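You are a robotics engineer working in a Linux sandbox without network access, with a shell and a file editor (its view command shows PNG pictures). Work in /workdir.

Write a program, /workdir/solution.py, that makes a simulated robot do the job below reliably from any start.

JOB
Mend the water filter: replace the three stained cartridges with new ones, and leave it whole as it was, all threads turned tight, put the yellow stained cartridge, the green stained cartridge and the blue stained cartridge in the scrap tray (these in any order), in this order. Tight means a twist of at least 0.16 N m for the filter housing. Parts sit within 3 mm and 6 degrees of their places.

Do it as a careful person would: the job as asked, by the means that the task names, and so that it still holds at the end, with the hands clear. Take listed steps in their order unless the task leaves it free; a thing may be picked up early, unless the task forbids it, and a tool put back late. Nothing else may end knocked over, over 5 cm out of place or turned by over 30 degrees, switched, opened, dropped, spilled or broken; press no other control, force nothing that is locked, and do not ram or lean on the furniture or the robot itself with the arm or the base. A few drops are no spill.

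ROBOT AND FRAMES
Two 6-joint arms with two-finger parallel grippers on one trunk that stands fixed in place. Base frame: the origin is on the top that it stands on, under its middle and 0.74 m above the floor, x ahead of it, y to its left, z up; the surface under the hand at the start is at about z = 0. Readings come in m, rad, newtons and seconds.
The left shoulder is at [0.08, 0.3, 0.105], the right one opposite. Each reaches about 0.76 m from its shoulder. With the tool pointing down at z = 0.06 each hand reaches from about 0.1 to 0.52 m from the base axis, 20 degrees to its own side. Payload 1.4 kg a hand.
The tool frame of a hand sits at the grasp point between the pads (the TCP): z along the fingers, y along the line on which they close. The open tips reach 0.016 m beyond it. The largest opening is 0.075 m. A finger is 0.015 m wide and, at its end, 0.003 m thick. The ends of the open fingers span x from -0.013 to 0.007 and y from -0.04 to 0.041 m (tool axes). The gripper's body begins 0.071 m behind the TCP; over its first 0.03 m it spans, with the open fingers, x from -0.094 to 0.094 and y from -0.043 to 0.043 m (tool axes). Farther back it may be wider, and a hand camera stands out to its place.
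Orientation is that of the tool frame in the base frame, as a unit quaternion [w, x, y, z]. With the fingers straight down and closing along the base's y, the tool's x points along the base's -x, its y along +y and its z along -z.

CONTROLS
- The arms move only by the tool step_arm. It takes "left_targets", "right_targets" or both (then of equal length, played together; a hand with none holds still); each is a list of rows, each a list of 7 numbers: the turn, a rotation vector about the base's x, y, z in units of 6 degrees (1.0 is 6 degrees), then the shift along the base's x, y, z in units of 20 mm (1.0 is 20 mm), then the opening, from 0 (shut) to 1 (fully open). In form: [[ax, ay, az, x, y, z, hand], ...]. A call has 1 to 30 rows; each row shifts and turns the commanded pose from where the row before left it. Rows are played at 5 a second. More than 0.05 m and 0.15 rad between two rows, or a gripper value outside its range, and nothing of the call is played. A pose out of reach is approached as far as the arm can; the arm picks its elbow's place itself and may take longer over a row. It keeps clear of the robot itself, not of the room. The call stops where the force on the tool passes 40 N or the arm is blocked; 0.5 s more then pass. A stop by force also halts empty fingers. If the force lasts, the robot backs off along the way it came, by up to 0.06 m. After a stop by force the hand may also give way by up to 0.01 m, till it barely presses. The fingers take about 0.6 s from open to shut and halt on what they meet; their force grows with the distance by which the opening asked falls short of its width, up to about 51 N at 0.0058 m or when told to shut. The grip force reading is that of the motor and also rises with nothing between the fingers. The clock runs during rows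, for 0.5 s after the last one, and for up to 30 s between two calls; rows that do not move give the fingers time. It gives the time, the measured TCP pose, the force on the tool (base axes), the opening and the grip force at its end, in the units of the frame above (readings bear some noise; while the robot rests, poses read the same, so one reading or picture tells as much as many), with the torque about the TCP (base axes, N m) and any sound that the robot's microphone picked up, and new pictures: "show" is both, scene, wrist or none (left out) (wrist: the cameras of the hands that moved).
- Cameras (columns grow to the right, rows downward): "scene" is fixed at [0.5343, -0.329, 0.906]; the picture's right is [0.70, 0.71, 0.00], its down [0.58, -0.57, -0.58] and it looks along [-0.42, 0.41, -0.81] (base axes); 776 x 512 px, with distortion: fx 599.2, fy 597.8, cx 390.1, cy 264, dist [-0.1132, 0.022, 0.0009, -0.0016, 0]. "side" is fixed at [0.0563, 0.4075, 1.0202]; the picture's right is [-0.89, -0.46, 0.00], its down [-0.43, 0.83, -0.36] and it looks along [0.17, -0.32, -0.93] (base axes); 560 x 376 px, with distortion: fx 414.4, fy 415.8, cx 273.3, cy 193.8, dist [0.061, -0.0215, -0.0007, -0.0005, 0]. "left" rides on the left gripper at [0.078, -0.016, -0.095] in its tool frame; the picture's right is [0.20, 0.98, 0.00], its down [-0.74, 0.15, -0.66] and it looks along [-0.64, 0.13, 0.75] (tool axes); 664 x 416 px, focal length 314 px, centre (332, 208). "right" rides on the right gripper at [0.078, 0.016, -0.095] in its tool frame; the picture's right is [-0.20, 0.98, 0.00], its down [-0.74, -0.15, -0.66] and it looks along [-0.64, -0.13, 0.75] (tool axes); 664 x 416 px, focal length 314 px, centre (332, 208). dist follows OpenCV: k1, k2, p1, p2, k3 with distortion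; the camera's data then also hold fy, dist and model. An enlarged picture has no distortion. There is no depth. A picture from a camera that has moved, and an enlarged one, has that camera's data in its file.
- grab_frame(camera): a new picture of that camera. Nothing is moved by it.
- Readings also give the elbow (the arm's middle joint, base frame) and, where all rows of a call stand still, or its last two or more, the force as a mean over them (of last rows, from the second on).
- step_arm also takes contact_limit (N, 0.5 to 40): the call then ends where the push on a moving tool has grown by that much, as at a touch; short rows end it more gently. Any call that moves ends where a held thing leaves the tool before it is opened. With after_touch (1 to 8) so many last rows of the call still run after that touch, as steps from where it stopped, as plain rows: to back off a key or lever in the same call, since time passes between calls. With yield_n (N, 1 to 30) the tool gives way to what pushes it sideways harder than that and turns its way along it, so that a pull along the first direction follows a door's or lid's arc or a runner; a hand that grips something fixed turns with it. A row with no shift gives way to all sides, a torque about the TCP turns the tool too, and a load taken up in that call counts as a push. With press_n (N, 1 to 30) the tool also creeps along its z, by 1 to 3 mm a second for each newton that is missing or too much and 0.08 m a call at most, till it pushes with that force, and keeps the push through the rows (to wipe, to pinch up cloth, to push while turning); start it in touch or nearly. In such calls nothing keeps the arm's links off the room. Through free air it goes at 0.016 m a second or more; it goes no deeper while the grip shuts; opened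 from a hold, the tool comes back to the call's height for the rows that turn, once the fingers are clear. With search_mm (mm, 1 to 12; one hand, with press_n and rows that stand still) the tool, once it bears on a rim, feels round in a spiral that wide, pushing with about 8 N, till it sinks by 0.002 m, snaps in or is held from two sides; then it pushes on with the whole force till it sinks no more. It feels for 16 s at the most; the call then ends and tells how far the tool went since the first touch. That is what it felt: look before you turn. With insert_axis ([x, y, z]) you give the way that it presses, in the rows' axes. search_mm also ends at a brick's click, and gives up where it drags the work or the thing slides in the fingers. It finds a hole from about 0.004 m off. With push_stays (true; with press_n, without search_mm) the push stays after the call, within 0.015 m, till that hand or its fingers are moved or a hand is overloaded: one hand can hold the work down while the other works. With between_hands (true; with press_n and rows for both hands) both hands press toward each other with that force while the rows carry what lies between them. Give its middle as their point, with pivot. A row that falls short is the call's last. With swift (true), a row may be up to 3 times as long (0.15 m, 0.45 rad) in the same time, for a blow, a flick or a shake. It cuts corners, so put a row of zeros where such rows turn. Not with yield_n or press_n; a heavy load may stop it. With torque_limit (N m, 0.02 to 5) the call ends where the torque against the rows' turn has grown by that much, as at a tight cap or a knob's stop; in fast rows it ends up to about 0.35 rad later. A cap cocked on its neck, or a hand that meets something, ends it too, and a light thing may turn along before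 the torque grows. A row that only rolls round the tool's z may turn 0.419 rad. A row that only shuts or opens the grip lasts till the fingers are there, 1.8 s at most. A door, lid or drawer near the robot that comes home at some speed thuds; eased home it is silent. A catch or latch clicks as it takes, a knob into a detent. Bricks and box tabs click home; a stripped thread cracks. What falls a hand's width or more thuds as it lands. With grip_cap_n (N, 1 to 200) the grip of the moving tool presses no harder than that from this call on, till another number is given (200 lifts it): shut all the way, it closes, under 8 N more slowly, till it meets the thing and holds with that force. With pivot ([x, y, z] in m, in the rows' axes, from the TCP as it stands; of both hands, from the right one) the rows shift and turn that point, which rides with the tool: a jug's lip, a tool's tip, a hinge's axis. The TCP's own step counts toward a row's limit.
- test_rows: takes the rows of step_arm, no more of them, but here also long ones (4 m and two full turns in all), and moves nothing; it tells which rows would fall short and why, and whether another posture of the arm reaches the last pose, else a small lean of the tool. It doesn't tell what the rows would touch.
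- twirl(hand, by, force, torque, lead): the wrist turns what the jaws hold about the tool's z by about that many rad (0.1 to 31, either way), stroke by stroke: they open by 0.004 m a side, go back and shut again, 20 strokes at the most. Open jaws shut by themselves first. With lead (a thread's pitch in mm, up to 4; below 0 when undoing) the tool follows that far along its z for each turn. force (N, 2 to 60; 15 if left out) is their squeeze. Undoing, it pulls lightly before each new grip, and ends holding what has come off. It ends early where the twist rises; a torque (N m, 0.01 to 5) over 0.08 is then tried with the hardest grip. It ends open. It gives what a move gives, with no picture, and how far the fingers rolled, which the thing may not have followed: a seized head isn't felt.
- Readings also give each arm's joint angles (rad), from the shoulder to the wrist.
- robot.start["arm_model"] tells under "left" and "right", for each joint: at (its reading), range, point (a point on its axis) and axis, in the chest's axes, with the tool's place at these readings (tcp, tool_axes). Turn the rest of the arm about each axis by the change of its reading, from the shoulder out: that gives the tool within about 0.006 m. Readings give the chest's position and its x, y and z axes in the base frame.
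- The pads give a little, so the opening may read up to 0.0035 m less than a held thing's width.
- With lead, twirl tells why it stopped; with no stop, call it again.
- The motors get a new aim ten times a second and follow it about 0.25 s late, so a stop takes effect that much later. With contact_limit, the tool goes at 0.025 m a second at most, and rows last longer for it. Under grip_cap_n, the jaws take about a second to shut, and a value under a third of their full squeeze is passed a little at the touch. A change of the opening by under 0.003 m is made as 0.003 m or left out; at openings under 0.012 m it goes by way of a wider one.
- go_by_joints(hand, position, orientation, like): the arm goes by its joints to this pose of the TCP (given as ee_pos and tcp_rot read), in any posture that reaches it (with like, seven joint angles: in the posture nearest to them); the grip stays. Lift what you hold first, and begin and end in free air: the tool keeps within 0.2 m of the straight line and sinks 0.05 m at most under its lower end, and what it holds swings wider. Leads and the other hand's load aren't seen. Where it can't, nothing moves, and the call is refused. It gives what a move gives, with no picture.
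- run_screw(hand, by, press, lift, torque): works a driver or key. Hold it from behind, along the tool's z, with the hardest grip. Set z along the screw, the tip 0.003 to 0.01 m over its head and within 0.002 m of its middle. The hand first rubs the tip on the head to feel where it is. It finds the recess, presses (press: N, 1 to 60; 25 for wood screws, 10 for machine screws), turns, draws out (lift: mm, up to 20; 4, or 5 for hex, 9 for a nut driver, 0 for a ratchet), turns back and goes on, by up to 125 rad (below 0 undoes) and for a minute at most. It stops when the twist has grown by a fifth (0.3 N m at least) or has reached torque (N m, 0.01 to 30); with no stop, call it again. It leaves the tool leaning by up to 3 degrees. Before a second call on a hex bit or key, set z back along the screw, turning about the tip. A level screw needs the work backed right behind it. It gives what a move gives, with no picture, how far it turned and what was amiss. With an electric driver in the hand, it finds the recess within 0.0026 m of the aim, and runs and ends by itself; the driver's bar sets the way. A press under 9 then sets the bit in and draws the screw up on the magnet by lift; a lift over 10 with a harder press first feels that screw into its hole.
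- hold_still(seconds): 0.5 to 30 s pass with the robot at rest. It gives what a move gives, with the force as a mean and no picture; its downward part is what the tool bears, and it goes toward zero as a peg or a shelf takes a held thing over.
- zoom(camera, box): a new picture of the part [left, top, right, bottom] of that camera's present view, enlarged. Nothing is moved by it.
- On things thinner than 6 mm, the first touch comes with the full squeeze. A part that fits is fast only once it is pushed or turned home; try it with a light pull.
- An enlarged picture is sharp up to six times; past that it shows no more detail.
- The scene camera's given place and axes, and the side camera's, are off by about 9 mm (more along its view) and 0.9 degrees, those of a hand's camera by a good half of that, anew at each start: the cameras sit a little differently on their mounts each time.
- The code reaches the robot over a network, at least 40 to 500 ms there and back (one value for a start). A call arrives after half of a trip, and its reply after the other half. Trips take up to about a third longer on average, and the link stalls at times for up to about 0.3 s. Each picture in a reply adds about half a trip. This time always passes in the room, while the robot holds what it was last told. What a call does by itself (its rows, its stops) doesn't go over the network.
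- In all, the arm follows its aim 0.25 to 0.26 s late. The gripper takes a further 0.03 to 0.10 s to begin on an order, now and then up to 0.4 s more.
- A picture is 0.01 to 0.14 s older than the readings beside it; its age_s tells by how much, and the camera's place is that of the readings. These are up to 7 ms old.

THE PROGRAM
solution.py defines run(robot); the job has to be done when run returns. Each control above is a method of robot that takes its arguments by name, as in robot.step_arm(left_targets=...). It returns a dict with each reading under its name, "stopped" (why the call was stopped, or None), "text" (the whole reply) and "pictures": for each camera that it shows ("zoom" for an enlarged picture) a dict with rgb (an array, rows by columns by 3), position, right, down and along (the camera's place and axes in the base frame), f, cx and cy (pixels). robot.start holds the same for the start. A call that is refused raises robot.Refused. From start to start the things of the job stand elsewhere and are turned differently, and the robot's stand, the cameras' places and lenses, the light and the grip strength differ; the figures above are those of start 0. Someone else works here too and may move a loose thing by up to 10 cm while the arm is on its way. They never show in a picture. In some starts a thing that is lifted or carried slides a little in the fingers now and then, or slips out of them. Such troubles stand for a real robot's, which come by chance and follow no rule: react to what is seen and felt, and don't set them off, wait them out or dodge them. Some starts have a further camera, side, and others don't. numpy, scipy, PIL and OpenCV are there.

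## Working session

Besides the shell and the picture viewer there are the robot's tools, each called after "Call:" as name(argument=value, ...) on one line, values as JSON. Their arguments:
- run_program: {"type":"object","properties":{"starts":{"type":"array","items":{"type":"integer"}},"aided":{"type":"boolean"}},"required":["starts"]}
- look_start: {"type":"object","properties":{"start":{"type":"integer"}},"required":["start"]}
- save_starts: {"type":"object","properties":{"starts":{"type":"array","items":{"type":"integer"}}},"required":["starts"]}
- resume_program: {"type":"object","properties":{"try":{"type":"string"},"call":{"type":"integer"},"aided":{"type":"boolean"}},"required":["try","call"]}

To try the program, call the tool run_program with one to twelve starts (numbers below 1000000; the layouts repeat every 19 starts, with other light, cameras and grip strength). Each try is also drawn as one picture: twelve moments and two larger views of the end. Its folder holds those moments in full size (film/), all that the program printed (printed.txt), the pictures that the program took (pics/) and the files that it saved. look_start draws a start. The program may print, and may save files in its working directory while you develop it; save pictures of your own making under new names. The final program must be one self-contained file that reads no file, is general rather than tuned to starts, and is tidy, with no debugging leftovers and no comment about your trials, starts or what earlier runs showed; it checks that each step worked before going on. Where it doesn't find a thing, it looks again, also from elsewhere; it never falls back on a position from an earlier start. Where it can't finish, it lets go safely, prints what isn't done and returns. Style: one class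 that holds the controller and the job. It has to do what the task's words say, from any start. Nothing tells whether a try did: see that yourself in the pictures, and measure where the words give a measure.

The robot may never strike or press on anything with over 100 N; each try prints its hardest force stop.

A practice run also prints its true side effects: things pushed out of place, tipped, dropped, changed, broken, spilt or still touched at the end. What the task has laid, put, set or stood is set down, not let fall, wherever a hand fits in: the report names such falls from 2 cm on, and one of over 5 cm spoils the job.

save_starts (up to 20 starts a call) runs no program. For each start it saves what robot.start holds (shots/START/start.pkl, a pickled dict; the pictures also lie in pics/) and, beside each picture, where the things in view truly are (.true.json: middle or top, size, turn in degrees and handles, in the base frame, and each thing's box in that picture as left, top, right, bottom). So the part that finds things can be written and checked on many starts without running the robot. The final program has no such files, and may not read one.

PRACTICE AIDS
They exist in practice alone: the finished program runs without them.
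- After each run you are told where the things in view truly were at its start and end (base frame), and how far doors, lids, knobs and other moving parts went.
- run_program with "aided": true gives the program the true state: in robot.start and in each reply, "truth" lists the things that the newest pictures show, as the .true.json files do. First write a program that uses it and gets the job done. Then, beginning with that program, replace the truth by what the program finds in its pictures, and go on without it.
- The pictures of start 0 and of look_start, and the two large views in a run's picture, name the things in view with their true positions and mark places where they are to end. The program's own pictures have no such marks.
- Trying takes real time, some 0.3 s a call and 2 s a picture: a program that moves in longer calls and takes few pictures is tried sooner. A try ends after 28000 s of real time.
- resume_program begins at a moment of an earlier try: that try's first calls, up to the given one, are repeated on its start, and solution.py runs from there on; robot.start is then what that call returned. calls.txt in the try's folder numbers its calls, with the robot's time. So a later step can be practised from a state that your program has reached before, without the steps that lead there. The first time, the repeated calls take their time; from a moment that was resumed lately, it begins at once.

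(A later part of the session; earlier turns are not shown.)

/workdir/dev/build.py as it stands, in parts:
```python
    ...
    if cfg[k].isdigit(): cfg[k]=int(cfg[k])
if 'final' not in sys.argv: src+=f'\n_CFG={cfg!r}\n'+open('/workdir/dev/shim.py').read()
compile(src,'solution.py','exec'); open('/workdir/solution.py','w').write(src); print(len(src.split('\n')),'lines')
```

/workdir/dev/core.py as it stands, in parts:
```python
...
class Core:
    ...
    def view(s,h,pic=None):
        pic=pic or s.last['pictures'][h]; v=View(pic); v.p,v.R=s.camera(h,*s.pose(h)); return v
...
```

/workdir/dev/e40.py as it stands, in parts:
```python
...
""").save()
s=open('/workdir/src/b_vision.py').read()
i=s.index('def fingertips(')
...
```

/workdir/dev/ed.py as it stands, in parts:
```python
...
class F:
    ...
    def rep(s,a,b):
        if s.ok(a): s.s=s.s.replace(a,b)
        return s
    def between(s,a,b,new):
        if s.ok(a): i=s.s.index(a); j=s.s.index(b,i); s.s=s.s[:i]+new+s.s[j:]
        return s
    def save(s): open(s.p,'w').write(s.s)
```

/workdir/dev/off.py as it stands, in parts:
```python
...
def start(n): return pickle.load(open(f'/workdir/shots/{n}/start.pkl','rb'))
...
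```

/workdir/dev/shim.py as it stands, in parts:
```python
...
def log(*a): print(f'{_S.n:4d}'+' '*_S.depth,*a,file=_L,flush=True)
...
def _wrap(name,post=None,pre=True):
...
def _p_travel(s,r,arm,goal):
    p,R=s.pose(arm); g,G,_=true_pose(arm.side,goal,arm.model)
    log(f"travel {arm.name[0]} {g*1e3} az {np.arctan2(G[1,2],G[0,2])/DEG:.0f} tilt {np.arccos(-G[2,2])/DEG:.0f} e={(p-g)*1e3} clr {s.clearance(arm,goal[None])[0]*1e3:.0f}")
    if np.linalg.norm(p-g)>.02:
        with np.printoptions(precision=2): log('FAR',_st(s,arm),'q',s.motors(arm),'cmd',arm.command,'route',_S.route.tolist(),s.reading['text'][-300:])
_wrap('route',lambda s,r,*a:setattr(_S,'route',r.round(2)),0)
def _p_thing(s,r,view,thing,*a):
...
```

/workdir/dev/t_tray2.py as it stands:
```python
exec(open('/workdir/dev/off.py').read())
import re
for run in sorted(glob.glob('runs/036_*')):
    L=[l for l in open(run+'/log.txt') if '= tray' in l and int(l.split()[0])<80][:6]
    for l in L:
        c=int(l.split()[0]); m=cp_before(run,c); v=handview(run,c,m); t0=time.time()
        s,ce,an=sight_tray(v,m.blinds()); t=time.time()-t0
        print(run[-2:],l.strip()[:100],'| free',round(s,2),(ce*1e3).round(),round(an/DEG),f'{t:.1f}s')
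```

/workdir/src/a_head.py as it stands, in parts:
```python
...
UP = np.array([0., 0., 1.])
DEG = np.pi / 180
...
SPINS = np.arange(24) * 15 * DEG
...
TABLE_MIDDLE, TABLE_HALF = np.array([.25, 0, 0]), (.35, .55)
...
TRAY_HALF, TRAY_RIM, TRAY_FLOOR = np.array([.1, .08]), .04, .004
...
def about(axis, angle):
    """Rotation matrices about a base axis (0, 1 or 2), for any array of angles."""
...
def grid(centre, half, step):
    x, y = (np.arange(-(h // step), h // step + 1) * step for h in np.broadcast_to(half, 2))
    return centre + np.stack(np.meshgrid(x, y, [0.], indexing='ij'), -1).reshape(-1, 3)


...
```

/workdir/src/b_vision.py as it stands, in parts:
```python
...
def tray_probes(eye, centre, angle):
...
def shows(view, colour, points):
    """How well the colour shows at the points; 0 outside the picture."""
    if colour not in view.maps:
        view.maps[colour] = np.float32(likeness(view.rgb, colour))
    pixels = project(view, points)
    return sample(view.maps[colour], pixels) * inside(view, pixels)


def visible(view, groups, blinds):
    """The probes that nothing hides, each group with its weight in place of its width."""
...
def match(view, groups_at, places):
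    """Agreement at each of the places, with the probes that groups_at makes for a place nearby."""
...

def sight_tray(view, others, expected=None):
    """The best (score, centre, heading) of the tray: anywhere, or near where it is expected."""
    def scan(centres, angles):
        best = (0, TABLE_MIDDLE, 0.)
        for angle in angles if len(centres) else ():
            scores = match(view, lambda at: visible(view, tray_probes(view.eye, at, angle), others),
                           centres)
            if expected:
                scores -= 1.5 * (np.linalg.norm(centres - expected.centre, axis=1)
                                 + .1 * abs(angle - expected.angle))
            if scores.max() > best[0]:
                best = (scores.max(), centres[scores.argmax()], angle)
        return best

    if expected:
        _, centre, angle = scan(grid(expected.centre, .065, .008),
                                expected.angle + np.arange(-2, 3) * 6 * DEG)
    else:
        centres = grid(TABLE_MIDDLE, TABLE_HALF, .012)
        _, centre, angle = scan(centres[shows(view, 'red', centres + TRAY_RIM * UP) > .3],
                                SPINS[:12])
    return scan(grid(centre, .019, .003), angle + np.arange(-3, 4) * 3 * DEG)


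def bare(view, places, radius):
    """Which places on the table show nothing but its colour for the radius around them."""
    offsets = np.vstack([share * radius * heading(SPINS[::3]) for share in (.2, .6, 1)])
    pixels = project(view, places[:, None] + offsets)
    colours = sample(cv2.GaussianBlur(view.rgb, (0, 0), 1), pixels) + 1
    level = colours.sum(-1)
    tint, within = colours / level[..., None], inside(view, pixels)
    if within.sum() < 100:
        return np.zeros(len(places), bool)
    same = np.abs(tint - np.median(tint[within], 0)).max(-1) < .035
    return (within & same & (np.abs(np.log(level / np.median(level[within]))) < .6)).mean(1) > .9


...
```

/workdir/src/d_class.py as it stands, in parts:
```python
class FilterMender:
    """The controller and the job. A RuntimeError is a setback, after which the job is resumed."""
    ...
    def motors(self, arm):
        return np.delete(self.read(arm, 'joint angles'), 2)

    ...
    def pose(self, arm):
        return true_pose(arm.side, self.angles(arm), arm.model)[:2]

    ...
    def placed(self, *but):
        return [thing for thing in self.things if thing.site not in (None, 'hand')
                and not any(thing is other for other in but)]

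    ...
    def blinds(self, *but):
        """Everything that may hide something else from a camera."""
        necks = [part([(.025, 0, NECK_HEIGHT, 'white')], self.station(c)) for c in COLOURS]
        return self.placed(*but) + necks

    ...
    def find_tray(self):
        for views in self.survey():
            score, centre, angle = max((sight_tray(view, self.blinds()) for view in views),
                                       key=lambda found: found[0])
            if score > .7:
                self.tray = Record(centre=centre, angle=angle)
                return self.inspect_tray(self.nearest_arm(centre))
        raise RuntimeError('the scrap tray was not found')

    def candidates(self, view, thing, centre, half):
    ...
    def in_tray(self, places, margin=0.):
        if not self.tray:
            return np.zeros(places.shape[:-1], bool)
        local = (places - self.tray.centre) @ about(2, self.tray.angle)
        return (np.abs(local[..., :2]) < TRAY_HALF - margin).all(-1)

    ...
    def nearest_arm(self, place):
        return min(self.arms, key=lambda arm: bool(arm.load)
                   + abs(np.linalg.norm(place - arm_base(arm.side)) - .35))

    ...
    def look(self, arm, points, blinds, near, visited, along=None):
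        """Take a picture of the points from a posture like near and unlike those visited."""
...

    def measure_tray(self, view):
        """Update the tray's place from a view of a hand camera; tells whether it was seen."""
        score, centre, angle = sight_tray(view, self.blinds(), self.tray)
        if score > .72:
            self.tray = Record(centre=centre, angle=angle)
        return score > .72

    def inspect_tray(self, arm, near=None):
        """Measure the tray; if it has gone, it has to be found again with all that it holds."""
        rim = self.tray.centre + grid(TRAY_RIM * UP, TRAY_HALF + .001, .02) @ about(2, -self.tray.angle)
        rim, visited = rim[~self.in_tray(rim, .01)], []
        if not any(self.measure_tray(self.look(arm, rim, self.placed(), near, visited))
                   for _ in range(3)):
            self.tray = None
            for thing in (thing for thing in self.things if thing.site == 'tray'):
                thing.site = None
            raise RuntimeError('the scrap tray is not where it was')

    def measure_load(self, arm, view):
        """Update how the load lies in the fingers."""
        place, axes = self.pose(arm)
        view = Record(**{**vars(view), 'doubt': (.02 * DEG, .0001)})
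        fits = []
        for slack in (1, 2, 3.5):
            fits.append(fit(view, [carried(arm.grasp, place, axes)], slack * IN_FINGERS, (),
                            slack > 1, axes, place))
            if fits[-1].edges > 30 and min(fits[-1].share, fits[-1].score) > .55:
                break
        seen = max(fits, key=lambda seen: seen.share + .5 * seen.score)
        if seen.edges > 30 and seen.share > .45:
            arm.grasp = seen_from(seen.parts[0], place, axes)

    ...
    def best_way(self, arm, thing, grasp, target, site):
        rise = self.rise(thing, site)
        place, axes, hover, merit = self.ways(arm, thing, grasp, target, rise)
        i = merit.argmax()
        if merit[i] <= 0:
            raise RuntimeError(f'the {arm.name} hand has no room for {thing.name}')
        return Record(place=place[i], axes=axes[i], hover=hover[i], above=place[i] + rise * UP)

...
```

```bash
cd /workdir; sed -n 636,1018p src/d_class.py
```

```text
        if seen.edges > 30 and seen.share > .45:
            arm.grasp = seen_from(seen.parts[0], place, axes)

    # ------------------------------------------------------------ planning grasps

    def rise(self, thing, site):
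        """How far the thing has to go straight up to be free, and the open hand to be above it."""
        if site == 'station' and thing.bands is HOUSING_BANDS:
            return CARTRIDGE_LENGTH + .012 - THREAD_RISE
        return .06

    def ways(self, arm, thing, grasp, target, rise, gap=None):
        """Tool poses that have the grasped thing at the target, for each spin, with their merit."""
        axes = frame(target.axis) @ about(2, SPINS) @ frame(grasp.axis).T
        place = target.foot - axes @ grasp.foot
        heights = np.outer([0, rise / 2, rise], UP)[:, None]
        q = true_angles(arm.side, place + heights, axes, arm.model)
        merit = ramp(joint_margin(q).min(0), .05, .2)
        usable = merit > 0
        if usable.any():
            low = self.clearance(arm, q[:2, usable], [thing], False, gap or thing.opening).min(0)
            room = np.minimum(low, self.clearance(arm, q[2, usable], [thing], False))
            merit[usable] = np.minimum(merit[usable], ramp(room, .003, .022))
        merit *= 1 - .15 * np.abs(q[0, :, 4] - np.pi / 2) - .08 * np.abs(q[0, :, 5])
        return place, axes, q[2], merit

    def best_way(self, arm, thing, grasp, target, site):
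        rise = self.rise(thing, site)
        place, axes, hover, merit = self.ways(arm, thing, grasp, target, rise)
        i = merit.argmax()
        if merit[i] <= 0:
            raise RuntimeError(f'the {arm.name} hand has no room for {thing.name}')
        return Record(place=place[i], axes=axes[i], hover=hover[i], above=place[i] + rise * UP)

    def merits(self, thing, target, site):
        """For each arm and grasp: how well the thing can be taken from the target or put there."""
        rise = self.rise(thing, site)
        return np.array([[self.ways(arm, thing, grasp, target, rise)[3].max() * (1 - .02 * rank)
                          for rank, grasp in enumerate(grasps(thing))] for arm in self.arms])

    def seat(self, thing):
        return part(thing.bands, self.station(thing.colour) + self.seat_height(thing) * UP)

    def tray_places(self, thing):
        """Places in the tray, those first that have room around them and leave most to the rest."""
        axes = about(2, self.tray.angle)
        feet = self.tray.centre + grid(TRAY_FLOOR * UP, TRAY_HALF - .043, .018) @ axes.T
        others = [middle(other) for other in self.placed(thing)]
        room = np.linalg.norm((feet[:, None] - others)[..., :2], axis=-1).min(1)
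        far = np.linalg.norm(feet - self.centre, axis=1)
        order = np.argsort(-np.minimum(room, .075) - .05 * far)
        return [part(thing.bands, feet[i]) for i in order if room[i] > .05]

    def table_places(self, thing):
        """Bare places on the table, those first that have room around them and are near."""
        feet = grid(TABLE_MIDDLE, (.25, .45), .025)
        free = np.any([bare(self.fixed_view(name), feet, thing.radius + .015)
                       for name in self.cameras], 0)
        room = distance(feet + .02 * UP, self.solids(thing)) - thing.radius
        ahead = (feet - self.centre) @ heading(self.row + np.pi / 2)
        reach = np.min([np.linalg.norm((feet - arm_base(arm.side))[:, :2], axis=1)
                        for arm in self.arms], 0)
        cost = (np.linalg.norm(feet - self.station(thing.colour), axis=1) + 5 * np.maximum(.07 - room, 0)
                + 2 * np.maximum(.22 - reach, 0) + 2 * np.maximum(.14 - ahead, 0))
        free &= (room > .025) & ~self.in_tray(feet, -.03) & (ahead > -.05)
        return [part(thing.bands, feet[i]) for i in np.argsort(cost) if free[i]]

    def plan(self, thing, targets, site, onward=None):
        """The (merit, arm, grasp, target) for a transfer; onward are the merits of its next goal."""
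        holder = [arm for arm in self.arms if arm.load is thing]
        source = None if holder else self.merits(thing, thing, thing.site)
        best = (0, None, None, None)
        for rank, target in enumerate(targets[:60]):
            if best[0] > .8 - .015 * rank:
                break
            there = self.merits(thing, target, site)
            if holder:
                arm, grasp = holder[0], holder[0].grasp
                merit = self.ways(arm, thing, grasp, target, self.rise(thing, site))[3].max()
            else:
                both = np.minimum(source, there) + .01 * (source + there) * (source * there > 0)
                i, k = np.unravel_index(both.argmax(), both.shape)
                merit, arm, grasp = both[i, k], self.arms[i], grasps(thing)[k]
            if onward is not None:
                merit = min(merit, .05 + np.minimum(there, onward).max())
            if merit * (1 - .01 * rank) > best[0]:
                best = (merit * (1 - .01 * rank), arm, grasp, target)
        return best

    # ------------------------------------------------------------ handling

    def pick(self, arm, thing, grasp):
        if arm.load is thing:
            return
        self.inspect(arm, thing, self.best_way(arm, thing, grasp, thing, thing.site).hover)
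        way = self.best_way(arm, thing, grasp, thing, thing.site)
        self.travel(arm, true_angles(arm.side, way.place + .055 * UP, way.axes, arm.model))
        shift, arm.gap = self.check(arm, thing), thing.opening
        self.approach(arm, way.place + shift, way.axes, .002)
        self.grip(arm, thing)
        grasp = seen_from(thing, *self.pose(arm))
        grasp.foot[1] -= (grasp.foot - (grasp.foot @ grasp.axis) * grasp.axis)[1]
        if thing.site == 'station' and thing.bands is HOUSING_BANDS:
            thing.free = self.comes_up(arm, way.axes)
            if not thing.free:
                raise RuntimeError(f'{thing.name} is still on its thread')
        arm.load, arm.grasp, thing.site, thing.seated = thing, grasp, 'hand', False
        self.line(arm, way.above, way.axes, step=.01, learn=.3)
        if not self.holds(arm, thing):
            raise RuntimeError(f'{thing.name} slipped out of the fingers')

    def comes_up(self, arm, axes):
        """Pull lightly; tells whether what the fingers hold follows."""
        before = self.pose(arm)[0]
        for pull in (.011, .016):
            self.line(arm, before + pull * UP, axes, step=.005, learn=0)
            risen = self.pose(arm)[0][2] - before[2] > .3 * pull
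            if risen or self.read(arm, 'contact_force')[2] < -8:
                break
        return risen

    def load_height(self, arm, target):
        """How far the foot of the load still is above the target."""
        return (carried(arm.grasp, *self.pose(arm)).foot - target.foot)[2]

    def lower(self, arm, way, target):
        """Let the load down until it sinks no more."""
        height = np.inf
        for push in (.002, .006, .01, .014):
            self.line(arm, way.place - push * UP, way.axes, step=.005, learn=0)
            before, height = height, self.load_height(arm, target)
            if before - height < .0015:
                break
        if height > .007:
            raise RuntimeError(f'{arm.load.name} does not come down')

    def release(self, arm, way, target, site):
        thing, left = arm.load, carried(arm.grasp, *self.pose(arm))
        self.set_fingers(arm, thing.opening)
        thing.foot, thing.axis, thing.site, arm.load = left.foot, target.axis, site, None
        self.line(arm, way.place + .06 * UP, way.axes, step=.01)
        arm.gap = FULL_GAP
        self.inspect(arm, thing, self.angles(arm))

    def set_down(self, arm, target, site):
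        thing = arm.load
        self.travel(arm, self.best_way(arm, thing, arm.grasp, target, site).hover)
        view = self.hand_view(arm)
        if site == 'tray' and not (self.measure_tray(view) and self.in_tray(target.foot, .031)):
            raise RuntimeError('the place in the scrap tray is not where it was')
        way = self.best_way(arm, thing, arm.grasp, target, site)
        self.line(arm, way.place + .012 * UP, way.axes)
        self.lower(arm, way, target)
        self.release(arm, way, target, site)

    def line_up(self, arm, way, height):
        """Bring the load to that height over its seat, by what the hand camera shows of both."""
        for _ in range(4):
            self.approach(arm, way.place + height * UP, way.axes, .0012)
            self.measure_filter(self.hand_view(arm), close=True)
            target, load = self.seat(arm.load), carried(arm.grasp, *self.pose(arm))
            way.place, way.axes = upright_pose(arm.grasp, way.axes, target)
            if np.hypot(*(load.foot - target.foot)[:2]) < .0013 and load.axis[2] > np.cos(2 * DEG):
                break
        return target

    def insert(self, arm):
        """Put the load on its station: a cartridge over the spigot, a housing over the neck."""
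        thing, visited = arm.load, []
        near = self.best_way(arm, thing, arm.grasp, self.seat(thing), 'station').hover
        blinds = [other for other in self.placed() if other.site != 'station']
        points = self.station_marks(thing.colour)
        if not any(self.measure_filter(self.look(arm, points, blinds, near, visited))
                   for _ in range(3)):
            raise RuntimeError('the filter is not where it was')
        way = self.best_way(arm, thing, arm.grasp, self.seat(thing), 'station')
        entry = (NECK_HEIGHT - THREAD_RISE) if thing.bands is HOUSING_BANDS else SPIGOT_HEIGHT
        self.travel(arm, way.hover)
        for _ in range(3):
            target = self.line_up(arm, way, entry + .005)
            pressed = way.place + (entry - .011) * UP
            self.line(arm, pressed, way.axes, step=.004, learn=0)
            if self.load_height(arm, target) > max(entry - .006, entry / 2):
                self.wiggle(arm, pressed, way.axes)
            if self.load_height(arm, target) < max(entry - .006, entry / 2):
                if thing.bands is not HOUSING_BANDS:
                    self.lower(arm, way, target)
                return self.release(arm, way, target, 'station')
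            self.line(arm, way.place + (entry + .015) * UP, way.axes, step=.005, learn=0)
        self.line(arm, way.above, way.axes, step=.01)
        raise RuntimeError(f'{thing.name} does not go on its station')

    def wiggle(self, arm, place, axes):
        """Circle and twist the load a little while it bears lightly on a rim."""
        t = np.linspace(0, 1, 25)[1:]
        radius = .004 * np.sin(np.pi * t)[:, None]
        self.drive(arm, true_angles(arm.side, place + radius * heading(4 * np.pi * t),
                                    about(2, .2 * np.sin(2 * np.pi * t)) @ axes, arm.model), learn=0)

    def transfer(self, thing, site):
        """Bring the thing to its station or the tray, by way of the table if need be."""
        targets = [self.seat(thing)] if site == 'station' else self.tray_places(thing)
        merit, arm, grasp, target = self.plan(thing, targets, site)
        if merit <= .15 * .2 ** thing.detours and (thing.detours < 3 or thing.site == 'hand'):
            thing.detours += 1
            return self.park(thing, site)
        if not merit:
            raise RuntimeError(f'no way was found to move {thing.name}')
        self.pick(arm, thing, grasp)
        if site == 'station':
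            return self.insert(arm)
        self.inspect_tray(arm, self.best_way(arm, thing, arm.grasp, target, site).hover)
        merit, _, _, target = self.plan(thing, self.tray_places(thing), site)
        if merit:
            self.set_down(arm, target, site)

    def park(self, thing, site):
        """Stand the thing on the table, where it can be taken again for the given site."""
        goal = self.seat(thing) if site == 'station' else self.tray_places(thing)[0]
        merit, arm, grasp, target = self.plan(thing, self.table_places(thing), 'table',
                                              self.merits(thing, goal, site))
        if not merit:
            raise RuntimeError(f'no way was found to move {thing.name}')
        self.pick(arm, thing, grasp)
        self.set_down(arm, target, 'table')

    def stand_up(self, thing):
        """Stand a fallen thing on the table; first, if need be, drag it clear or lay it anew."""
        places = self.table_places(thing)[::2]
        plans = [self.plan(thing, places, 'table')]
        if plans[0][0] < .25:
            onward = np.max([self.merits(thing, place, 'table') for place in places[:60:6]], 0)
            centres = np.array([place.foot for place in places]) + thing.radius * UP
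            roomy = centres[distance(centres, self.solids(thing)) > .08]
            targets = [centred(thing.bands, centre, axis) for centre in roomy[::2]
                       for axis in heading(SPINS[::2])]
            plans.append(self.plan(thing, targets, 'table', onward))
        merit, arm, grasp, target = max(plans, key=lambda plan: plan[0] * (1 + (plan is plans[0])))
        if merit < .12 and thing.site != 'hand' and self.drag(thing):
            return
        if not merit:
            raise RuntimeError(f'no way was found to move {thing.name}')
        self.pick(arm, thing, grasp)
        self.set_down(arm, target, 'table')

    def plan_drag(self, thing, arms):
        """The arm, the pose just above the thing's back, and the shift that gives it most room."""
        way = Record(merit=0)
        for arm, tilt in product(arms, np.array([90, -90, 70, -70]) * DEG):
            grasp = grasp_of(thing, tilt, thing.length / 2, thing.radius + .032)
            place, axes, hover, merit = self.ways(arm, thing, grasp, thing, .04, thing.radius)
            merit *= ramp(-axes[:, 2, 2], .6, 1)
            i = merit.argmax()
            if merit[i] > way.merit:
                way = Record(merit=merit[i], arm=arm, place=place[i], axes=axes[i], hover=hover[i])
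        if not way.merit:
            return None
        shifts = np.arange(7)[:, None, None] * .01 * heading(SPINS)
        core = thing.foot + np.outer(np.linspace(.01, thing.length - .01, 5), thing.axis)
        room = distance(core + shifts[..., None, :], self.solids(thing))
        gain = (np.minimum(room, .07).mean(-1)
                - 9 * (room[0].min() - np.minimum.accumulate(room.min(-1))))
        q = true_angles(way.arm.side, way.place + shifts, way.axes, way.arm.model)
        hand = np.minimum(self.clearance(way.arm, q, [thing], gap=thing.radius), joint_margin(q))
        gain[np.minimum.accumulate(hand) < .002] = -1
        way.shift = shifts.reshape(-1, 3)[gain.argmax()]
        return way if gain.max() > gain[0, 0] + .003 else None

    def drag(self, thing):
        """Slide a lying thing clear under the fingertips; tells whether there was a way to."""
        way = self.plan_drag(thing, self.arms)
        if not way:
            return False
        arm = way.arm
        self.inspect(arm, thing, way.hover)
        way = thing.fallen and self.plan_drag(thing, [arm])
        if not way:
            return True
        self.travel(arm, way.hover)
        self.set_fingers(arm, thing.radius)
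        self.approach(arm, way.place + .012 * way.axes[:, 2], way.axes, .003)
        place, axes, _ = forward(arm.side, arm.command)
        self.send(arm, [inverse(arm.side, place + t * way.shift, axes)
                        for t in [0] * 8 + [*eased(20)]], press_n=3)
        self.realign(arm)
        self.line(arm, self.pose(arm)[0] + .05 * UP, way.axes, step=.006)
        thing.foot = thing.foot + way.shift
        self.set_fingers(arm, FULL_GAP)
        self.inspect(arm, thing, self.angles(arm))
        return True

    # ------------------------------------------------------------ the threads

    def plan_strokes(self, housing, arms):
        """The longest stroke that has room: the arm, the axes at its ends, and the way in."""
        best, target = Record(value=0), part(housing.bands, housing.foot)
        for arm, tilt in product(arms, TILTS[:7]):
            grasp = grasp_of(housing, tilt)
            _, axes, _, merit = self.ways(arm, housing, grasp, target, 0)
            _, _, hover, access = self.ways(arm, housing, grasp, target, .045)
            for first, steps in product(range(len(SPINS)), range(3, 10)):
                span = np.arange(first, first + steps + 1) % len(SPINS)
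                entry = span[access[span].argmax()]
                value = (min(merit[span].min(), 1.5 * access[entry], .5) * steps ** .7
                         * (1 - .5 * abs(tilt - 20 * DEG)) * (1 + .1 * merit[span].mean()))
                if value > best.value:
                    best = Record(value=value, arm=arm, ends=axes[span[[0, -1]]],
                                  entry=axes[entry], hover=hover[entry])
        if not best.value:
            raise RuntimeError(f'there is no room to turn {housing.name}')
        return best

    def wind(self, housing, way, amount):
        """Turn a housing by strokes, undoing it if way is 1; tells whether the thread ended."""
        strokes = self.plan_strokes(housing, self.arms)
        arm, turned, ended = strokes.arm, 0, False
        self.inspect(arm, housing, strokes.hover)
        strokes = self.plan_strokes(housing, [arm])
        first, last = strokes.ends[::way]
        self.travel(arm, strokes.hover)
        self.check(arm, housing)
        self.line(arm, housing.foot + housing.grip_height * UP, strokes.entry)
        while turned < amount and not ended:
            place = housing.foot + housing.grip_height * UP
            self.line(arm, place, first, swing=.11)
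            self.grip(arm, housing)
            housing.free = housing.tight = False
            before = self.pose(arm)[1]
            if way > 0 and housing.foot[2] < DECK + THREAD_RISE / 2:
                self.line(arm, place + .002 * UP, last, swing=.1, learn=0)
            else:
                ended = self.stroke(arm, place + (.003 if way > 0 else -.002) * UP, last, way)
            step = abs(turn_vector(self.pose(arm)[1] @ before.T)[2])
            height = housing.foot[2] + way * step * THREAD_PITCH / (2 * np.pi)
            housing.foot = np.r_[housing.foot[:2], np.clip(height, DECK, DECK + THREAD_RISE)]
            turned += step
            self.set_fingers(arm, FULL_GAP)
        self.line(arm, place, strokes.entry, swing=.11)
        self.line(arm, place + .04 * UP, strokes.entry)
        return arm, ended

    def stroke(self, arm, place, last, way):
        """Turn to the last axes, and feel into each rise of the twist; tells if the thread ended."""
        for _ in range(4):
            if way * turn_vector(last @ self.pose(arm)[1].T)[2] < .1:
                break
            arrived = self.line(arm, place, last, swing=.075, learn=0, torque_limit=.3)
            if arrived and -way * self.read(arm, 'moment')[2] < TIGHT_TWIST - .1:
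                break
            if self.meets_stop(arm, way):
                return True
        return False

    def meets_stop(self, arm, way):
        """Turn on in small steps; tells whether the twist rose as at the end of a thread."""
        felt = 0
        for count in range(7):
            place, axes, _ = forward(arm.side, arm.command)
            onward = inverse(arm.side, place, about(2, way * 3 * DEG) @ axes)
            if joint_margin(onward) < .01:
                break
            self.send(arm, [onward])
            twist = -way * self.read(arm, 'moment')[2]
            felt += twist * (twist > TIGHT_TWIST)
            if felt > 1.6 * TIGHT_TWIST:
                return True
            if count > 1 and twist < TIGHT_TWIST / 2:
                break
        return False

    def unscrew(self, housing):
        risen = (housing.foot[2] - DECK) / THREAD_PITCH * 2 * np.pi * (not housing.tight)
        self.wind(housing, 1, max(THREAD_TURN - risen, 0) + 2.2)
        housing.free = True

    def tighten(self, housing):
        arm, tight = self.wind(housing, -1, THREAD_TURN + 2.5 * np.pi)
        self.inspect(arm, housing, self.angles(arm))
        if not (tight and housing.seated and housing.foot[2] < DECK + .002):
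            housing.seated = housing.seated and housing.foot[2] < DECK + THREAD_RISE / 2
            raise RuntimeError(f'{housing.name} did not come tight')
        housing.tight, housing.foot, housing.axis = True, self.station(housing.colour), UP
```

```bash
cd /workdir; grep -n -B7 -A6 "met something" runs/036_start56/log.txt | cut -c1-420
```

```text
553- 453   line r [ 240.8 -166.2  133.3] e=[-2.4  2.8 -3.4] er=[ 0.5 -0.7  0.4] F=[-0.9  2.3 -3.6] M=[-2. -5. -9.] gap=35.4 gf=33
554- 453  > insert right
555- 455   travel r [214.6  55.8 212.5] az 13 tilt 31 e=[ 1.5 -1.9 -1.8] clr 37
556- 456    fit n1 w0 edges 84 share 0.81 score 0.87 d=[ 0.2 -0.9  0.1] cam [-0.  0. -0.] [0. 0. 0.]
557- 456   = load None grip [ 1.  -0.2 -2.8] tilt 34.7 0.8 TRUE [185.  26. 188.] tilt 5 yaw 68.0 d=[27.2 26.4 -0.8]
558- 456    fit n5 w0 edges 295 share 0.91 score 0.99 d=[ 0.9 -0.4  0. ] cam [-0.   0.   0.7] [ 0.  -0.1  0. ]
559- 456   = filter True [322.4  71.8  34. ] 91.8
560: 457 PRINT Setback: the right arm met something on its way.
561- 457 > free_hands
562- 458 ---- t=1002 real=1015 cpu=43
563- 458 > transfer the new green cartridge station
564- 458  = plan (0.43,right,part[42.6 -1.2 57.2],part[322.4  71.8  34. ])
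565- 458  > pick right the new green cartridge part[42.6 -1.2 57.2]
566- 458  > insert right
--
1031- 761  travel r [227.8 197.  193.7] az 97 tilt 31 e=[-0.6  0.5  4.7] clr 28
1032- 762   fit n1 w0 edges 87 share 0.85 score 0.95 d=[ 0.7  0.9 -0.5] cam [-0. -0.  0.] [-0.  0.  0.]
1033- 762  = load None grip [ 0.6 -0.3 -0.8] tilt 43.8 0.7 TRUE [205. 164. 175.] tilt 14 yaw -61.0 d=[23.6 26.5 -1. ]
1034- 762  = tray True [262. 338.   0.] 0 [[0.245, 0.315, 0.02]]
1035- 762  = plan (0.86,right,part[51.2 -1.1 51.9],part[262. 302.   4.])
1036- 762  > set_down right part[262. 302.   4.] tray
1037- 763    !! step_arm None ['right hand out of reach, approached as far as the arm can: row 1 (row 1: joint 4 at its end (1 is at the shoulder); short by 0.013 m and 0.052 rad)']
1038: 764 PRINT Setback: the right arm met something on its way.
1039- 764 > free_hands
1040- 765 ---- t=1713 real=1903 cpu=73
1041- 765 > transfer the yellow stained cartridge tray
1042- 765  = plan (0.86,right,part[51.2 -1.1 51.9],part[262. 302.   4.])
1043- 765  > pick right the yellow stained cartridge part[51.2 -1.1 51.9]
1044- 766  travel r [197.8 173.  155.7] az 92 tilt 38 e=[  0.3  -4.9 -12.5] clr 35
```

```bash
cd /workdir; sed -n 36,142p src/d_class.py; sed -n 566,590p runs/036_start56/log.txt | cut -c1-200; sed -n 455,462p runs/036_start56/calls.txt; ls runs/036_start56
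```

```text
            self.reading = reply
        return reply

    def read(self, arm, name):
        return np.array(self.reading[f'{arm.name}_{name}'], float)

    def motors(self, arm):
        return np.delete(self.read(arm, 'joint angles'), 2)

    def angles(self, arm):
        """The angles of the links, which trail their motors by the backlash."""
        q = self.motors(arm)
        return q + BACKLASH * np.clip((q - arm.command) / .008, -1, 1)

    def pose(self, arm):
        return true_pose(arm.side, self.angles(arm), arm.model)[:2]

    def send(self, arm, commands, **options):
        """Play commanded joint angles as rows; tells whether they all ran."""
        commands = np.vstack([arm.command, *commands])
        places, axes, _ = forward(arm.side, commands)
        rows, opening = [], arm.gap / FULL_GAP
        for i in range(1, len(commands)):
            spin, shift = turn_vector(axes[i] @ axes[i - 1].T), places[i] - places[i - 1]
            count = int(max(np.linalg.norm(spin) / .145, np.linalg.norm(shift) / .048)) + 1
            rows += [[*(np.r_[spin / (6 * DEG), shift / .02] / count).tolist(), opening]] * count
        rows += [[0.] * 6 + [opening]] * (1 if rows else 2)
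        arm.command, arm.rest = commands[-1], None
        for first in range(0, len(rows), 30):
            reply = self.call('step_arm', **{f'{arm.name}_targets': rows[first:first + 30]},
                              **options)
            if reply['stopped'] or 'out of reach' in reply['text']:
                self.realign(arm)
                if reply['stopped'] and not options:
                    raise RuntimeError(f"the {arm.name} arm was {reply['stopped']}")
                return False
        return True

    def realign(self, arm):
        """Set the commanded pose to the measured one, so that it is known again."""
        arm.command = self.motors(arm)
        self.call('go_by_joints', hand=arm.name, position=self.read(arm, 'ee_pos').tolist(),
                  orientation=self.read(arm, 'tcp_rot').tolist(),
                  like=self.read(arm, 'joint angles').tolist())

    def drive(self, arm, path, learn=.5, **options):
        """Follow joint angles, each command leading by the lag that friction gives its joint."""
        start = anchor = self.angles(arm)
        lead, way, commands = arm.command - anchor, np.zeros(6), []
        for q in path:
            going = (way * (q - anchor) > 0) | (np.abs(q - anchor) > .003)
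            start = np.where(going & (way * (q - anchor) < 0), anchor, start)
            way, anchor = np.where(going, np.sign(q - anchor), way), np.where(going, q, anchor)
            lead = np.where(going, np.where(way > 0, arm.lag[1], arm.lag[0]), lead)
            commands.append(np.clip(anchor + lead, JOINT_LOW + .005, JOINT_HIGH - .005))
        done = self.send(arm, commands, **options)
        for joint in np.flatnonzero(np.abs(anchor - start) > .006) if done else ():
            lag = np.clip((arm.command - self.angles(arm))[joint] * way[joint], -.01, .05)
            known = arm.lag[int(way[joint] > 0)]
            known[joint] += learn * (lag * way[joint] - known[joint])
        return done

    def straight(self, arm, start, end, step=.015, swing=.08):
        """Joint angles along the straight way between two poses."""
        spin, shift = turn_vector(end[1] @ start[1].T), end[0] - start[0]
        t = eased(int(max(np.linalg.norm(shift) / step, np.linalg.norm(spin) / swing)) + 1)[:, None]
        path = true_angles(arm.side, start[0] + t * shift, turn(t * spin) @ start[1], arm.model)
        if joint_margin(path).min() < 0:
            raise RuntimeError(f'the {arm.name} arm cannot reach along its way')
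        return path

    def line(self, arm, place, axes, step=.015, swing=.08, **options):
        return self.drive(arm, self.straight(arm, self.pose(arm), (place, axes), step, swing),
                          **options)

    def approach(self, arm, place, axes, tolerance):
        """Come down to a pose by a run-up, repeated until the lags it learns put the tool there."""
        goal = true_angles(arm.side, place, axes, arm.model)
        back = true_angles(arm.side, place + .015 * UP, axes, arm.model) - goal
        back[[0, 4, 5]] = 1e-6
        start = goal + np.sign(back) * np.maximum(np.abs(back), [.008, .012, .012, .012, .012, .012])
        point = arm.grasp.foot if arm.load else np.zeros(3)
        for _ in range(4):
            lead_in = self.straight(arm, self.pose(arm), true_pose(arm.side, start, arm.model))
            self.drive(arm, [*lead_in, start, *start + np.outer(eased(4), goal - start)], learn=.9)
            now, turned = self.pose(arm)
            miss = now - place + (turned - axes) @ point
            if np.linalg.norm(miss * [1, 1, .5]) < tolerance:
                break

    def set_fingers(self, arm, gap):
        arm.gap = gap
        self.send(arm, [])

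    def holds(self, arm, thing):
        return (abs(self.read(arm, 'finger_gap') - 2 * thing.radius + .001) < .003
                and self.read(arm, 'finger_force') > 6)

    def grip(self, arm, thing):
        self.set_fingers(arm, 2 * thing.radius - SQUEEZE)
        if not self.holds(arm, thing):
            self.set_fingers(arm, arm.gap)
        if not self.holds(arm, thing):
            raise RuntimeError(f'the fingers did not get hold of {thing.name}')

    # ------------------------------------------------------------ what stands where

 458  > insert right
 459   travel r [259.7  85.8 149.1] az 21 tilt 36 e=[-2.2 -2.9 -5. ] clr 41
 460    fit n1 w0 edges 84 share 0.80 score 0.85 d=[0.1 0.1 0.1] cam [ 0. -0. -0.] [-0.  0. -0.]
 460   = load None grip [ 1.1 -0.1 -2.9] tilt 34.5 0.8 TRUE [228.  54. 121.] tilt 3 yaw 78.0 d=[26.5 26.8 -0.4]
 460    fit n5 w0 edges 246 share 0.89 score 1.00 d=[-0.2 -1.5  0. ] cam [-0.   0.1  0.2] [ 0.1 -0.1  0. ]
 460   = filter True [322.5  70.3  34. ] 91.6
 461   travel r [325.   70.4 165.2] az -0 tilt 35 e=[-1.3 -2.  -3.1] clr 19
 464    line r [325.   70.4 130.2] e=[-0.2  0.4 -1.3] er=[-0.   0.5 -0.1] F=[1.6 6.  1. ] M=[-6. -2. -6.] gap=35.4 gf=33
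 465     fit n1 w0 edges 80 share 0.78 score 0.86 d=[-0.1 -0.  -0.1] cam [-0.  0.  0.] [ 0. -0.  0.]
 465    = load None grip [ 0.9 -0.2 -2.7] tilt 34.8 0.8 TRUE [295.  43. 105.] tilt 1 yaw 54.0 d=[27.8 27.7  0.1]
 465     fit n3 w0 edges 73 share 0.94 score 0.96 d=[ 0.5 -1.   0. ] cam [-0.  0. -0.] [0. 0. 0.]
 465    = filter True [323.3  69.3  34. ] 91.4
 469    line r [325.6  69.5 130.3] e=[-1.5  1.1 -2.9] er=[-0.1  0.3  0.1] F=[1.2 5.5 1.6] M=[-12.  -3.  -7.] gap=35.4 gf=33
 470     fit n1 w0 edges 78 share 0.76 score 0.86 d=[ 0.  0. -0.] cam [-0. -0.  0.] [-0. -0. -0.]
 470    = load None grip [ 0.9 -0.2 -2.7] tilt 34.9 0.8 TRUE [295.  43. 105.] tilt 0 yaw 54.0 d=[27.1 27.5 -1.5]
 470     fit n3 w0 edges 71 share 0.92 score 1.00 d=[-0.4  0.2  0. ] cam [ 0.  -0.   0.4] [ 0. -0. -0.]
 470    = filter True [322.5  69.5  34. ] 91.7
 470   = lined up [-0.7  0.9 22. ]
 471   line r [324.7  69.7 114.3] e=[ 0.1 -1.1 -3.7] er=[-0.3  0.3  0. ] F=[2.9 7.3 0.6] M=[-3.  8. -6.] gap=35.4 gf=33
 472   line r [324.7  69.7 103.3] e=[ 0.4 -0.8  1.2] er=[0.  0.1 0.2] F=[1.7 5.6 3.3] M=[-11.  12.  -4.] gap=35.4 gf=33
 473   line r [324.7  69.7  99.3] e=[ 1.4 -0.2  5.1] er=[ 0.4 -0.3 -0. ] F=[-0.2  2.1  6.3] M=[-20.  19.   5.] gap=35.4 gf=33
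 473   > release right rec part[322.5  69.5  34. ] station
 475    line r [324.7  69.7 165.3] e=[3.4 1.6 7.6] er=[ 1.6 -0.9 -0.3] F=[-2.6 -5.5 -3.1] M=[7. 3. 5.] gap=56.3 gf=0
 475    > seek right the new green cartridge .
 476     travel r [267.3  86.8 169.7] az 14 tilt 23 e=[ 1.   0.6 -3.3] clr 31
455 998.4 s step_arm
456 998.6 s grab_frame
457 1000.7 s step_arm
458 1002.2 s step_arm
459 1005.9 s step_arm
460 1006.1 s grab_frame
461 1010.4 s step_arm
462 1012.7 s step_arm
calls.txt
cp
film
film.png
fits
log.txt
pics
printed.txt
solution.py
```

```bash
cd /workdir/dev; cat > e41.py <<'E'
from ed import *
F('src/b_vision.py').between("def sight_tray(view","def bare(",'''def sight_tray(view, others, expected=None):
    """The best (score, centre, heading) of the tray, with a leaning to where it is expected."""
    def scan(centres, angles):
        best = (0, TABLE_MIDDLE, 0.)
        for angle in angles if len(centres) else ():
            scores = match(view, lambda at: visible(view, tray_probes(view.eye, at, angle), others),
                           centres)
            if expected:
                scores -= np.minimum(1.5 * np.linalg.norm(centres - expected.centre, axis=1)
                                     + .15 * abs(np.sin(angle - expected.angle)), .15)
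            if scores.max() > best[0]:
                best = (scores.max(), centres[scores.argmax()], angle)
        return best

    centres = grid(TABLE_MIDDLE, TABLE_HALF, .012)
    centres = centres[shows(view, 'red', centres + TRAY_RIM * UP) > .3]
    if expected:
        centres = np.vstack([centres, grid(expected.centre, .049, .008)])
    _, centre, angle = scan(centres, SPINS[:12] + (expected.angle if expected else 0))
    return scan(grid(centre, .019, .003), angle % np.pi + np.arange(-3, 4) * 3 * DEG)


''').save()
F('src/d_class.py').rep("""                self.tray = Record(centre=centre, angle=angle)
                return self.inspect_tray(self.nearest_arm(centre))
        raise""","""                self.tray = Record(centre=centre, angle=angle)
                if self.seek_tray(self.nearest_arm(centre)):
                    return
        raise""").between("    def measure_tray(self","    def measure_load(",'''    def measure_tray(self, view):
        """Update the tray's place from a view of a hand camera; tells whether it was seen.

        If it has been moved, all that it holds has to be found again.
        """
        score, centre, angle = sight_tray(view, self.blinds(), self.tray)
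        if score > .72:
            if np.linalg.norm(centre - self.tray.centre) > .025:
                self.forget_scrap()
            self.tray = Record(centre=centre, angle=angle)
        return score > .72

    def forget_scrap(self):
        for thing in (thing for thing in self.things if thing.site == 'tray'):
            thing.site = None

    def seek_tray(self, arm, near=None):
        """Measure the tray with the hand camera, from up to three places; tells if it was seen."""
        rim = self.tray.centre + grid(TRAY_RIM * UP, TRAY_HALF + .001, .02) @ about(2, -self.tray.angle)
        rim, visited = rim[~self.in_tray(rim, .01)], []
        if not any(self.measure_tray(self.look(arm, rim, self.placed(), near, visited))
                   for _ in range(3)):
            self.tray = None
            self.forget_scrap()
        return bool(self.tray)

''').rep("""        self.inspect_tray(arm, self.best_way(arm, thing, arm.grasp, target, site).hover)
        merit, _, _, target""","""        near = self.best_way(arm, thing, arm.grasp, target, site).hover
        if not (self.seek_tray(arm, near) and all(other.site for other in self.things)):
            raise RuntimeError('the scrap tray is not where it was')
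        merit, _, _, target""").rep("""        if site == 'tray' and not (self.measure_tray(view) and self.in_tray(target.foot, .031)):
""","""        if site == 'tray' and not (self.measure_tray(view) and self.in_tray(target.foot, .031)
                                   and all(other.site for other in self.things)):
""").save()
F('dev/shim.py').rep("""_wrap('route',""","""_travel0=FilterMender.travel
def _travel(s,arm,goal):
    try: _travel0(s,arm,goal)
    except RuntimeError: _p_travel(s,None,arm,goal); raise
FilterMender.travel=_travel
_wrap('route',""").save()
E
python e41.py; cat ed.py; cd ..; sed -i 's/s,ce,an=sight_tray(v,m.blinds())/s,ce,an=sight_tray(v,m.blinds(),Record(centre=np.array([float(x) for x in re.findall(r"[-\\d.]+",l.split("[")[1].split("]")[0])])\/1e3+[.01,-.01,0],angle=float(l.split("]")[1].split()[0])*DEG+.05))/' dev/t_tray2.py; python dev/t_tray2.py; python dev/t_tray.py
cat > dev/h_457.py <<'E'
arm=m.arms[1]
log(robot.start['text']); log('pose',m.pose(arm)[0]*1e3,'motors',m.motors(arm).round(3).tolist())
r=robot.grab_frame(camera='side'); r=robot.grab_frame(camera='right'); r=robot.grab_frame(camera='scene')
E
cp runs/036_start56/cp/458.pkl runs/036_start56/cp/457.pkl; python dev/build.py resume=036_start56@457 hook=/workdir/dev/h_457.py
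```

```text
"""edit helper: from ed import *  (misses are reported, not fatal)"""
class F:
    def __init__(s,p): s.p='/workdir/'+p; s.s=open(s.p).read()
    def ok(s,a):
        if s.s.count(a)!=1: print('MISS',s.p,s.s.count(a),repr(a[:90]))
        return s.s.count(a)==1
    def rep(s,a,b):
        if s.ok(a): s.s=s.s.replace(a,b)
        return s
    def between(s,a,b,new):
        if s.ok(a): i=s.s.index(a); j=s.s.index(b,i); s.s=s.s[:i]+new+s.s[j:]
        return s
    def save(s): open(s.p,'w').write(s.s)
38 57  = tray True [283. 381.   0.] 0 [[0.295, 0.365, 0.02]] | free 0.98 [286. 381.   0.] 3 0.5s
39 41  = tray True [358. 372.   0.] -3 [[0.345, 0.365, 0.02]] | free 0.99 [363. 370.   0.] 180 0.6s
41 46  = tray True [298. 303.   0.] -3 [[0.295, 0.315, 0.02]] | free 0.98 [298. 300.   0.] 180 0.5s
42 42  = tray True [292. 314.   0.] -3 [[0.295, 0.315, 0.02]] | free 0.98 [294. 312.   0.] 180 0.5s
44 42  = tray True [343. 360.   0.] 0 [[0.345, 0.365, 0.02]] | free 0.97 [343. 360.   0.] 0 0.5s
45 44  = tray True [343. 459.   0.] -3 [[0.345, 0.465, 0.02]] | free 0.99 [346. 456.   0.] 180 0.5s
48 42  = tray True [283. 219.   0.] 0 [[0.295, 0.215, 0.02]] | free 0.97 [279. 222.   0.] 3 0.5s
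50 67  = tray True [295. 337.   0.] 0 [[0.295, 0.315, 0.02]] | free 0.98 [292. 335.   0.] 3 0.5s
51 67  = tray True [298. 246.   0.] 0 [[0.295, 0.265, 0.02]] | free 0.97 [298. 249.   0.] 3 0.5s
52 42  = tray False [436. 180.   0.] 81 [[0.431, 0.226, 0.02]] | free 0.85 [424. 231.   0.] 132 0.5s
52 44  = tray False [436. 180.   0.] 81 [[0.431, 0.226, 0.02]] | free 0.85 [424. 231.   0.] 135 0.4s
52 46  = tray False [436. 180.   0.] 81 [[0.431, 0.226, 0.02]] | free 0.85 [427. 231.   0.] 132 0.3s
52 51  = tray False [436. 180.   0.] 81 [[0.431, 0.226, 0.02]] | free 0.85 [421. 231.   0.] 135 0.3s
52 53  = tray False [436. 180.   0.] 81 [[0.431, 0.226, 0.02]] | free 0.85 [424. 234.   0.] 132 0.3s
52 55  = tray False [436. 180.   0.] 81 [[0.431, 0.226, 0.02]] | free 0.85 [424. 228.   0.] 132 0.4s
54 41  = tray True [317. 212.   0.] -3 [[0.295, 0.215, 0.02]] | free 0.99 [322. 210.   0.] 180 0.3s
56 68  = tray True [262. 342.   0.] 0 [[0.245, 0.315, 0.02]] | free 0.97 [261. 342.   0.] 3 0.3s
033_start32 1033 [316. 294.   0.] 0.0 0.912612930018223 [271. 257.   0.] 0.0
033_start32 1039 [316. 294.   0.] 0.0 0.8278939243210668 [226. 258.   0.] 0.0
033_start32 1045 [316. 294.   0.] 0.0 0.9231625091508059 [276. 262.   0.] 0.0
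033_start32 1047 [316. 294.   0.] 0.0 0.8989390688867754 [280. 252.   0.] 0.0
033_start32 1053 [280. 261.   0.] 0.0 0.9267026335771914 [274. 256.   0.] 0.0
033_start32 1055 [280. 261.   0.] 0.0 0.985 [280. 251.   0.] 0.0
033_start37 809 [244. 273.   0.] 0.0 0.9244997728608804 [241. 318.   0.] 3.0
033_start37 815 [244. 273.   0.] 0.0 0.9320846114639694 [249. 318.   0.] 0.0
033_start37 821 [244. 273.   0.] 0.0 0.9398314866396053 [241. 313.   0.] 0.0
033_start37 827 [244. 273.   0.] 0.0 0.9276496065635584 [244. 316.   0.] -3.0
033_start37 833 [244. 273.   0.] 0.0 0.8791010086990961 [250. 312.   0.] 0.0
033_start37 835 [244. 273.   0.] 0.0 0.9343201724917921 [236. 316.   0.] 0.0
2050 lines
```

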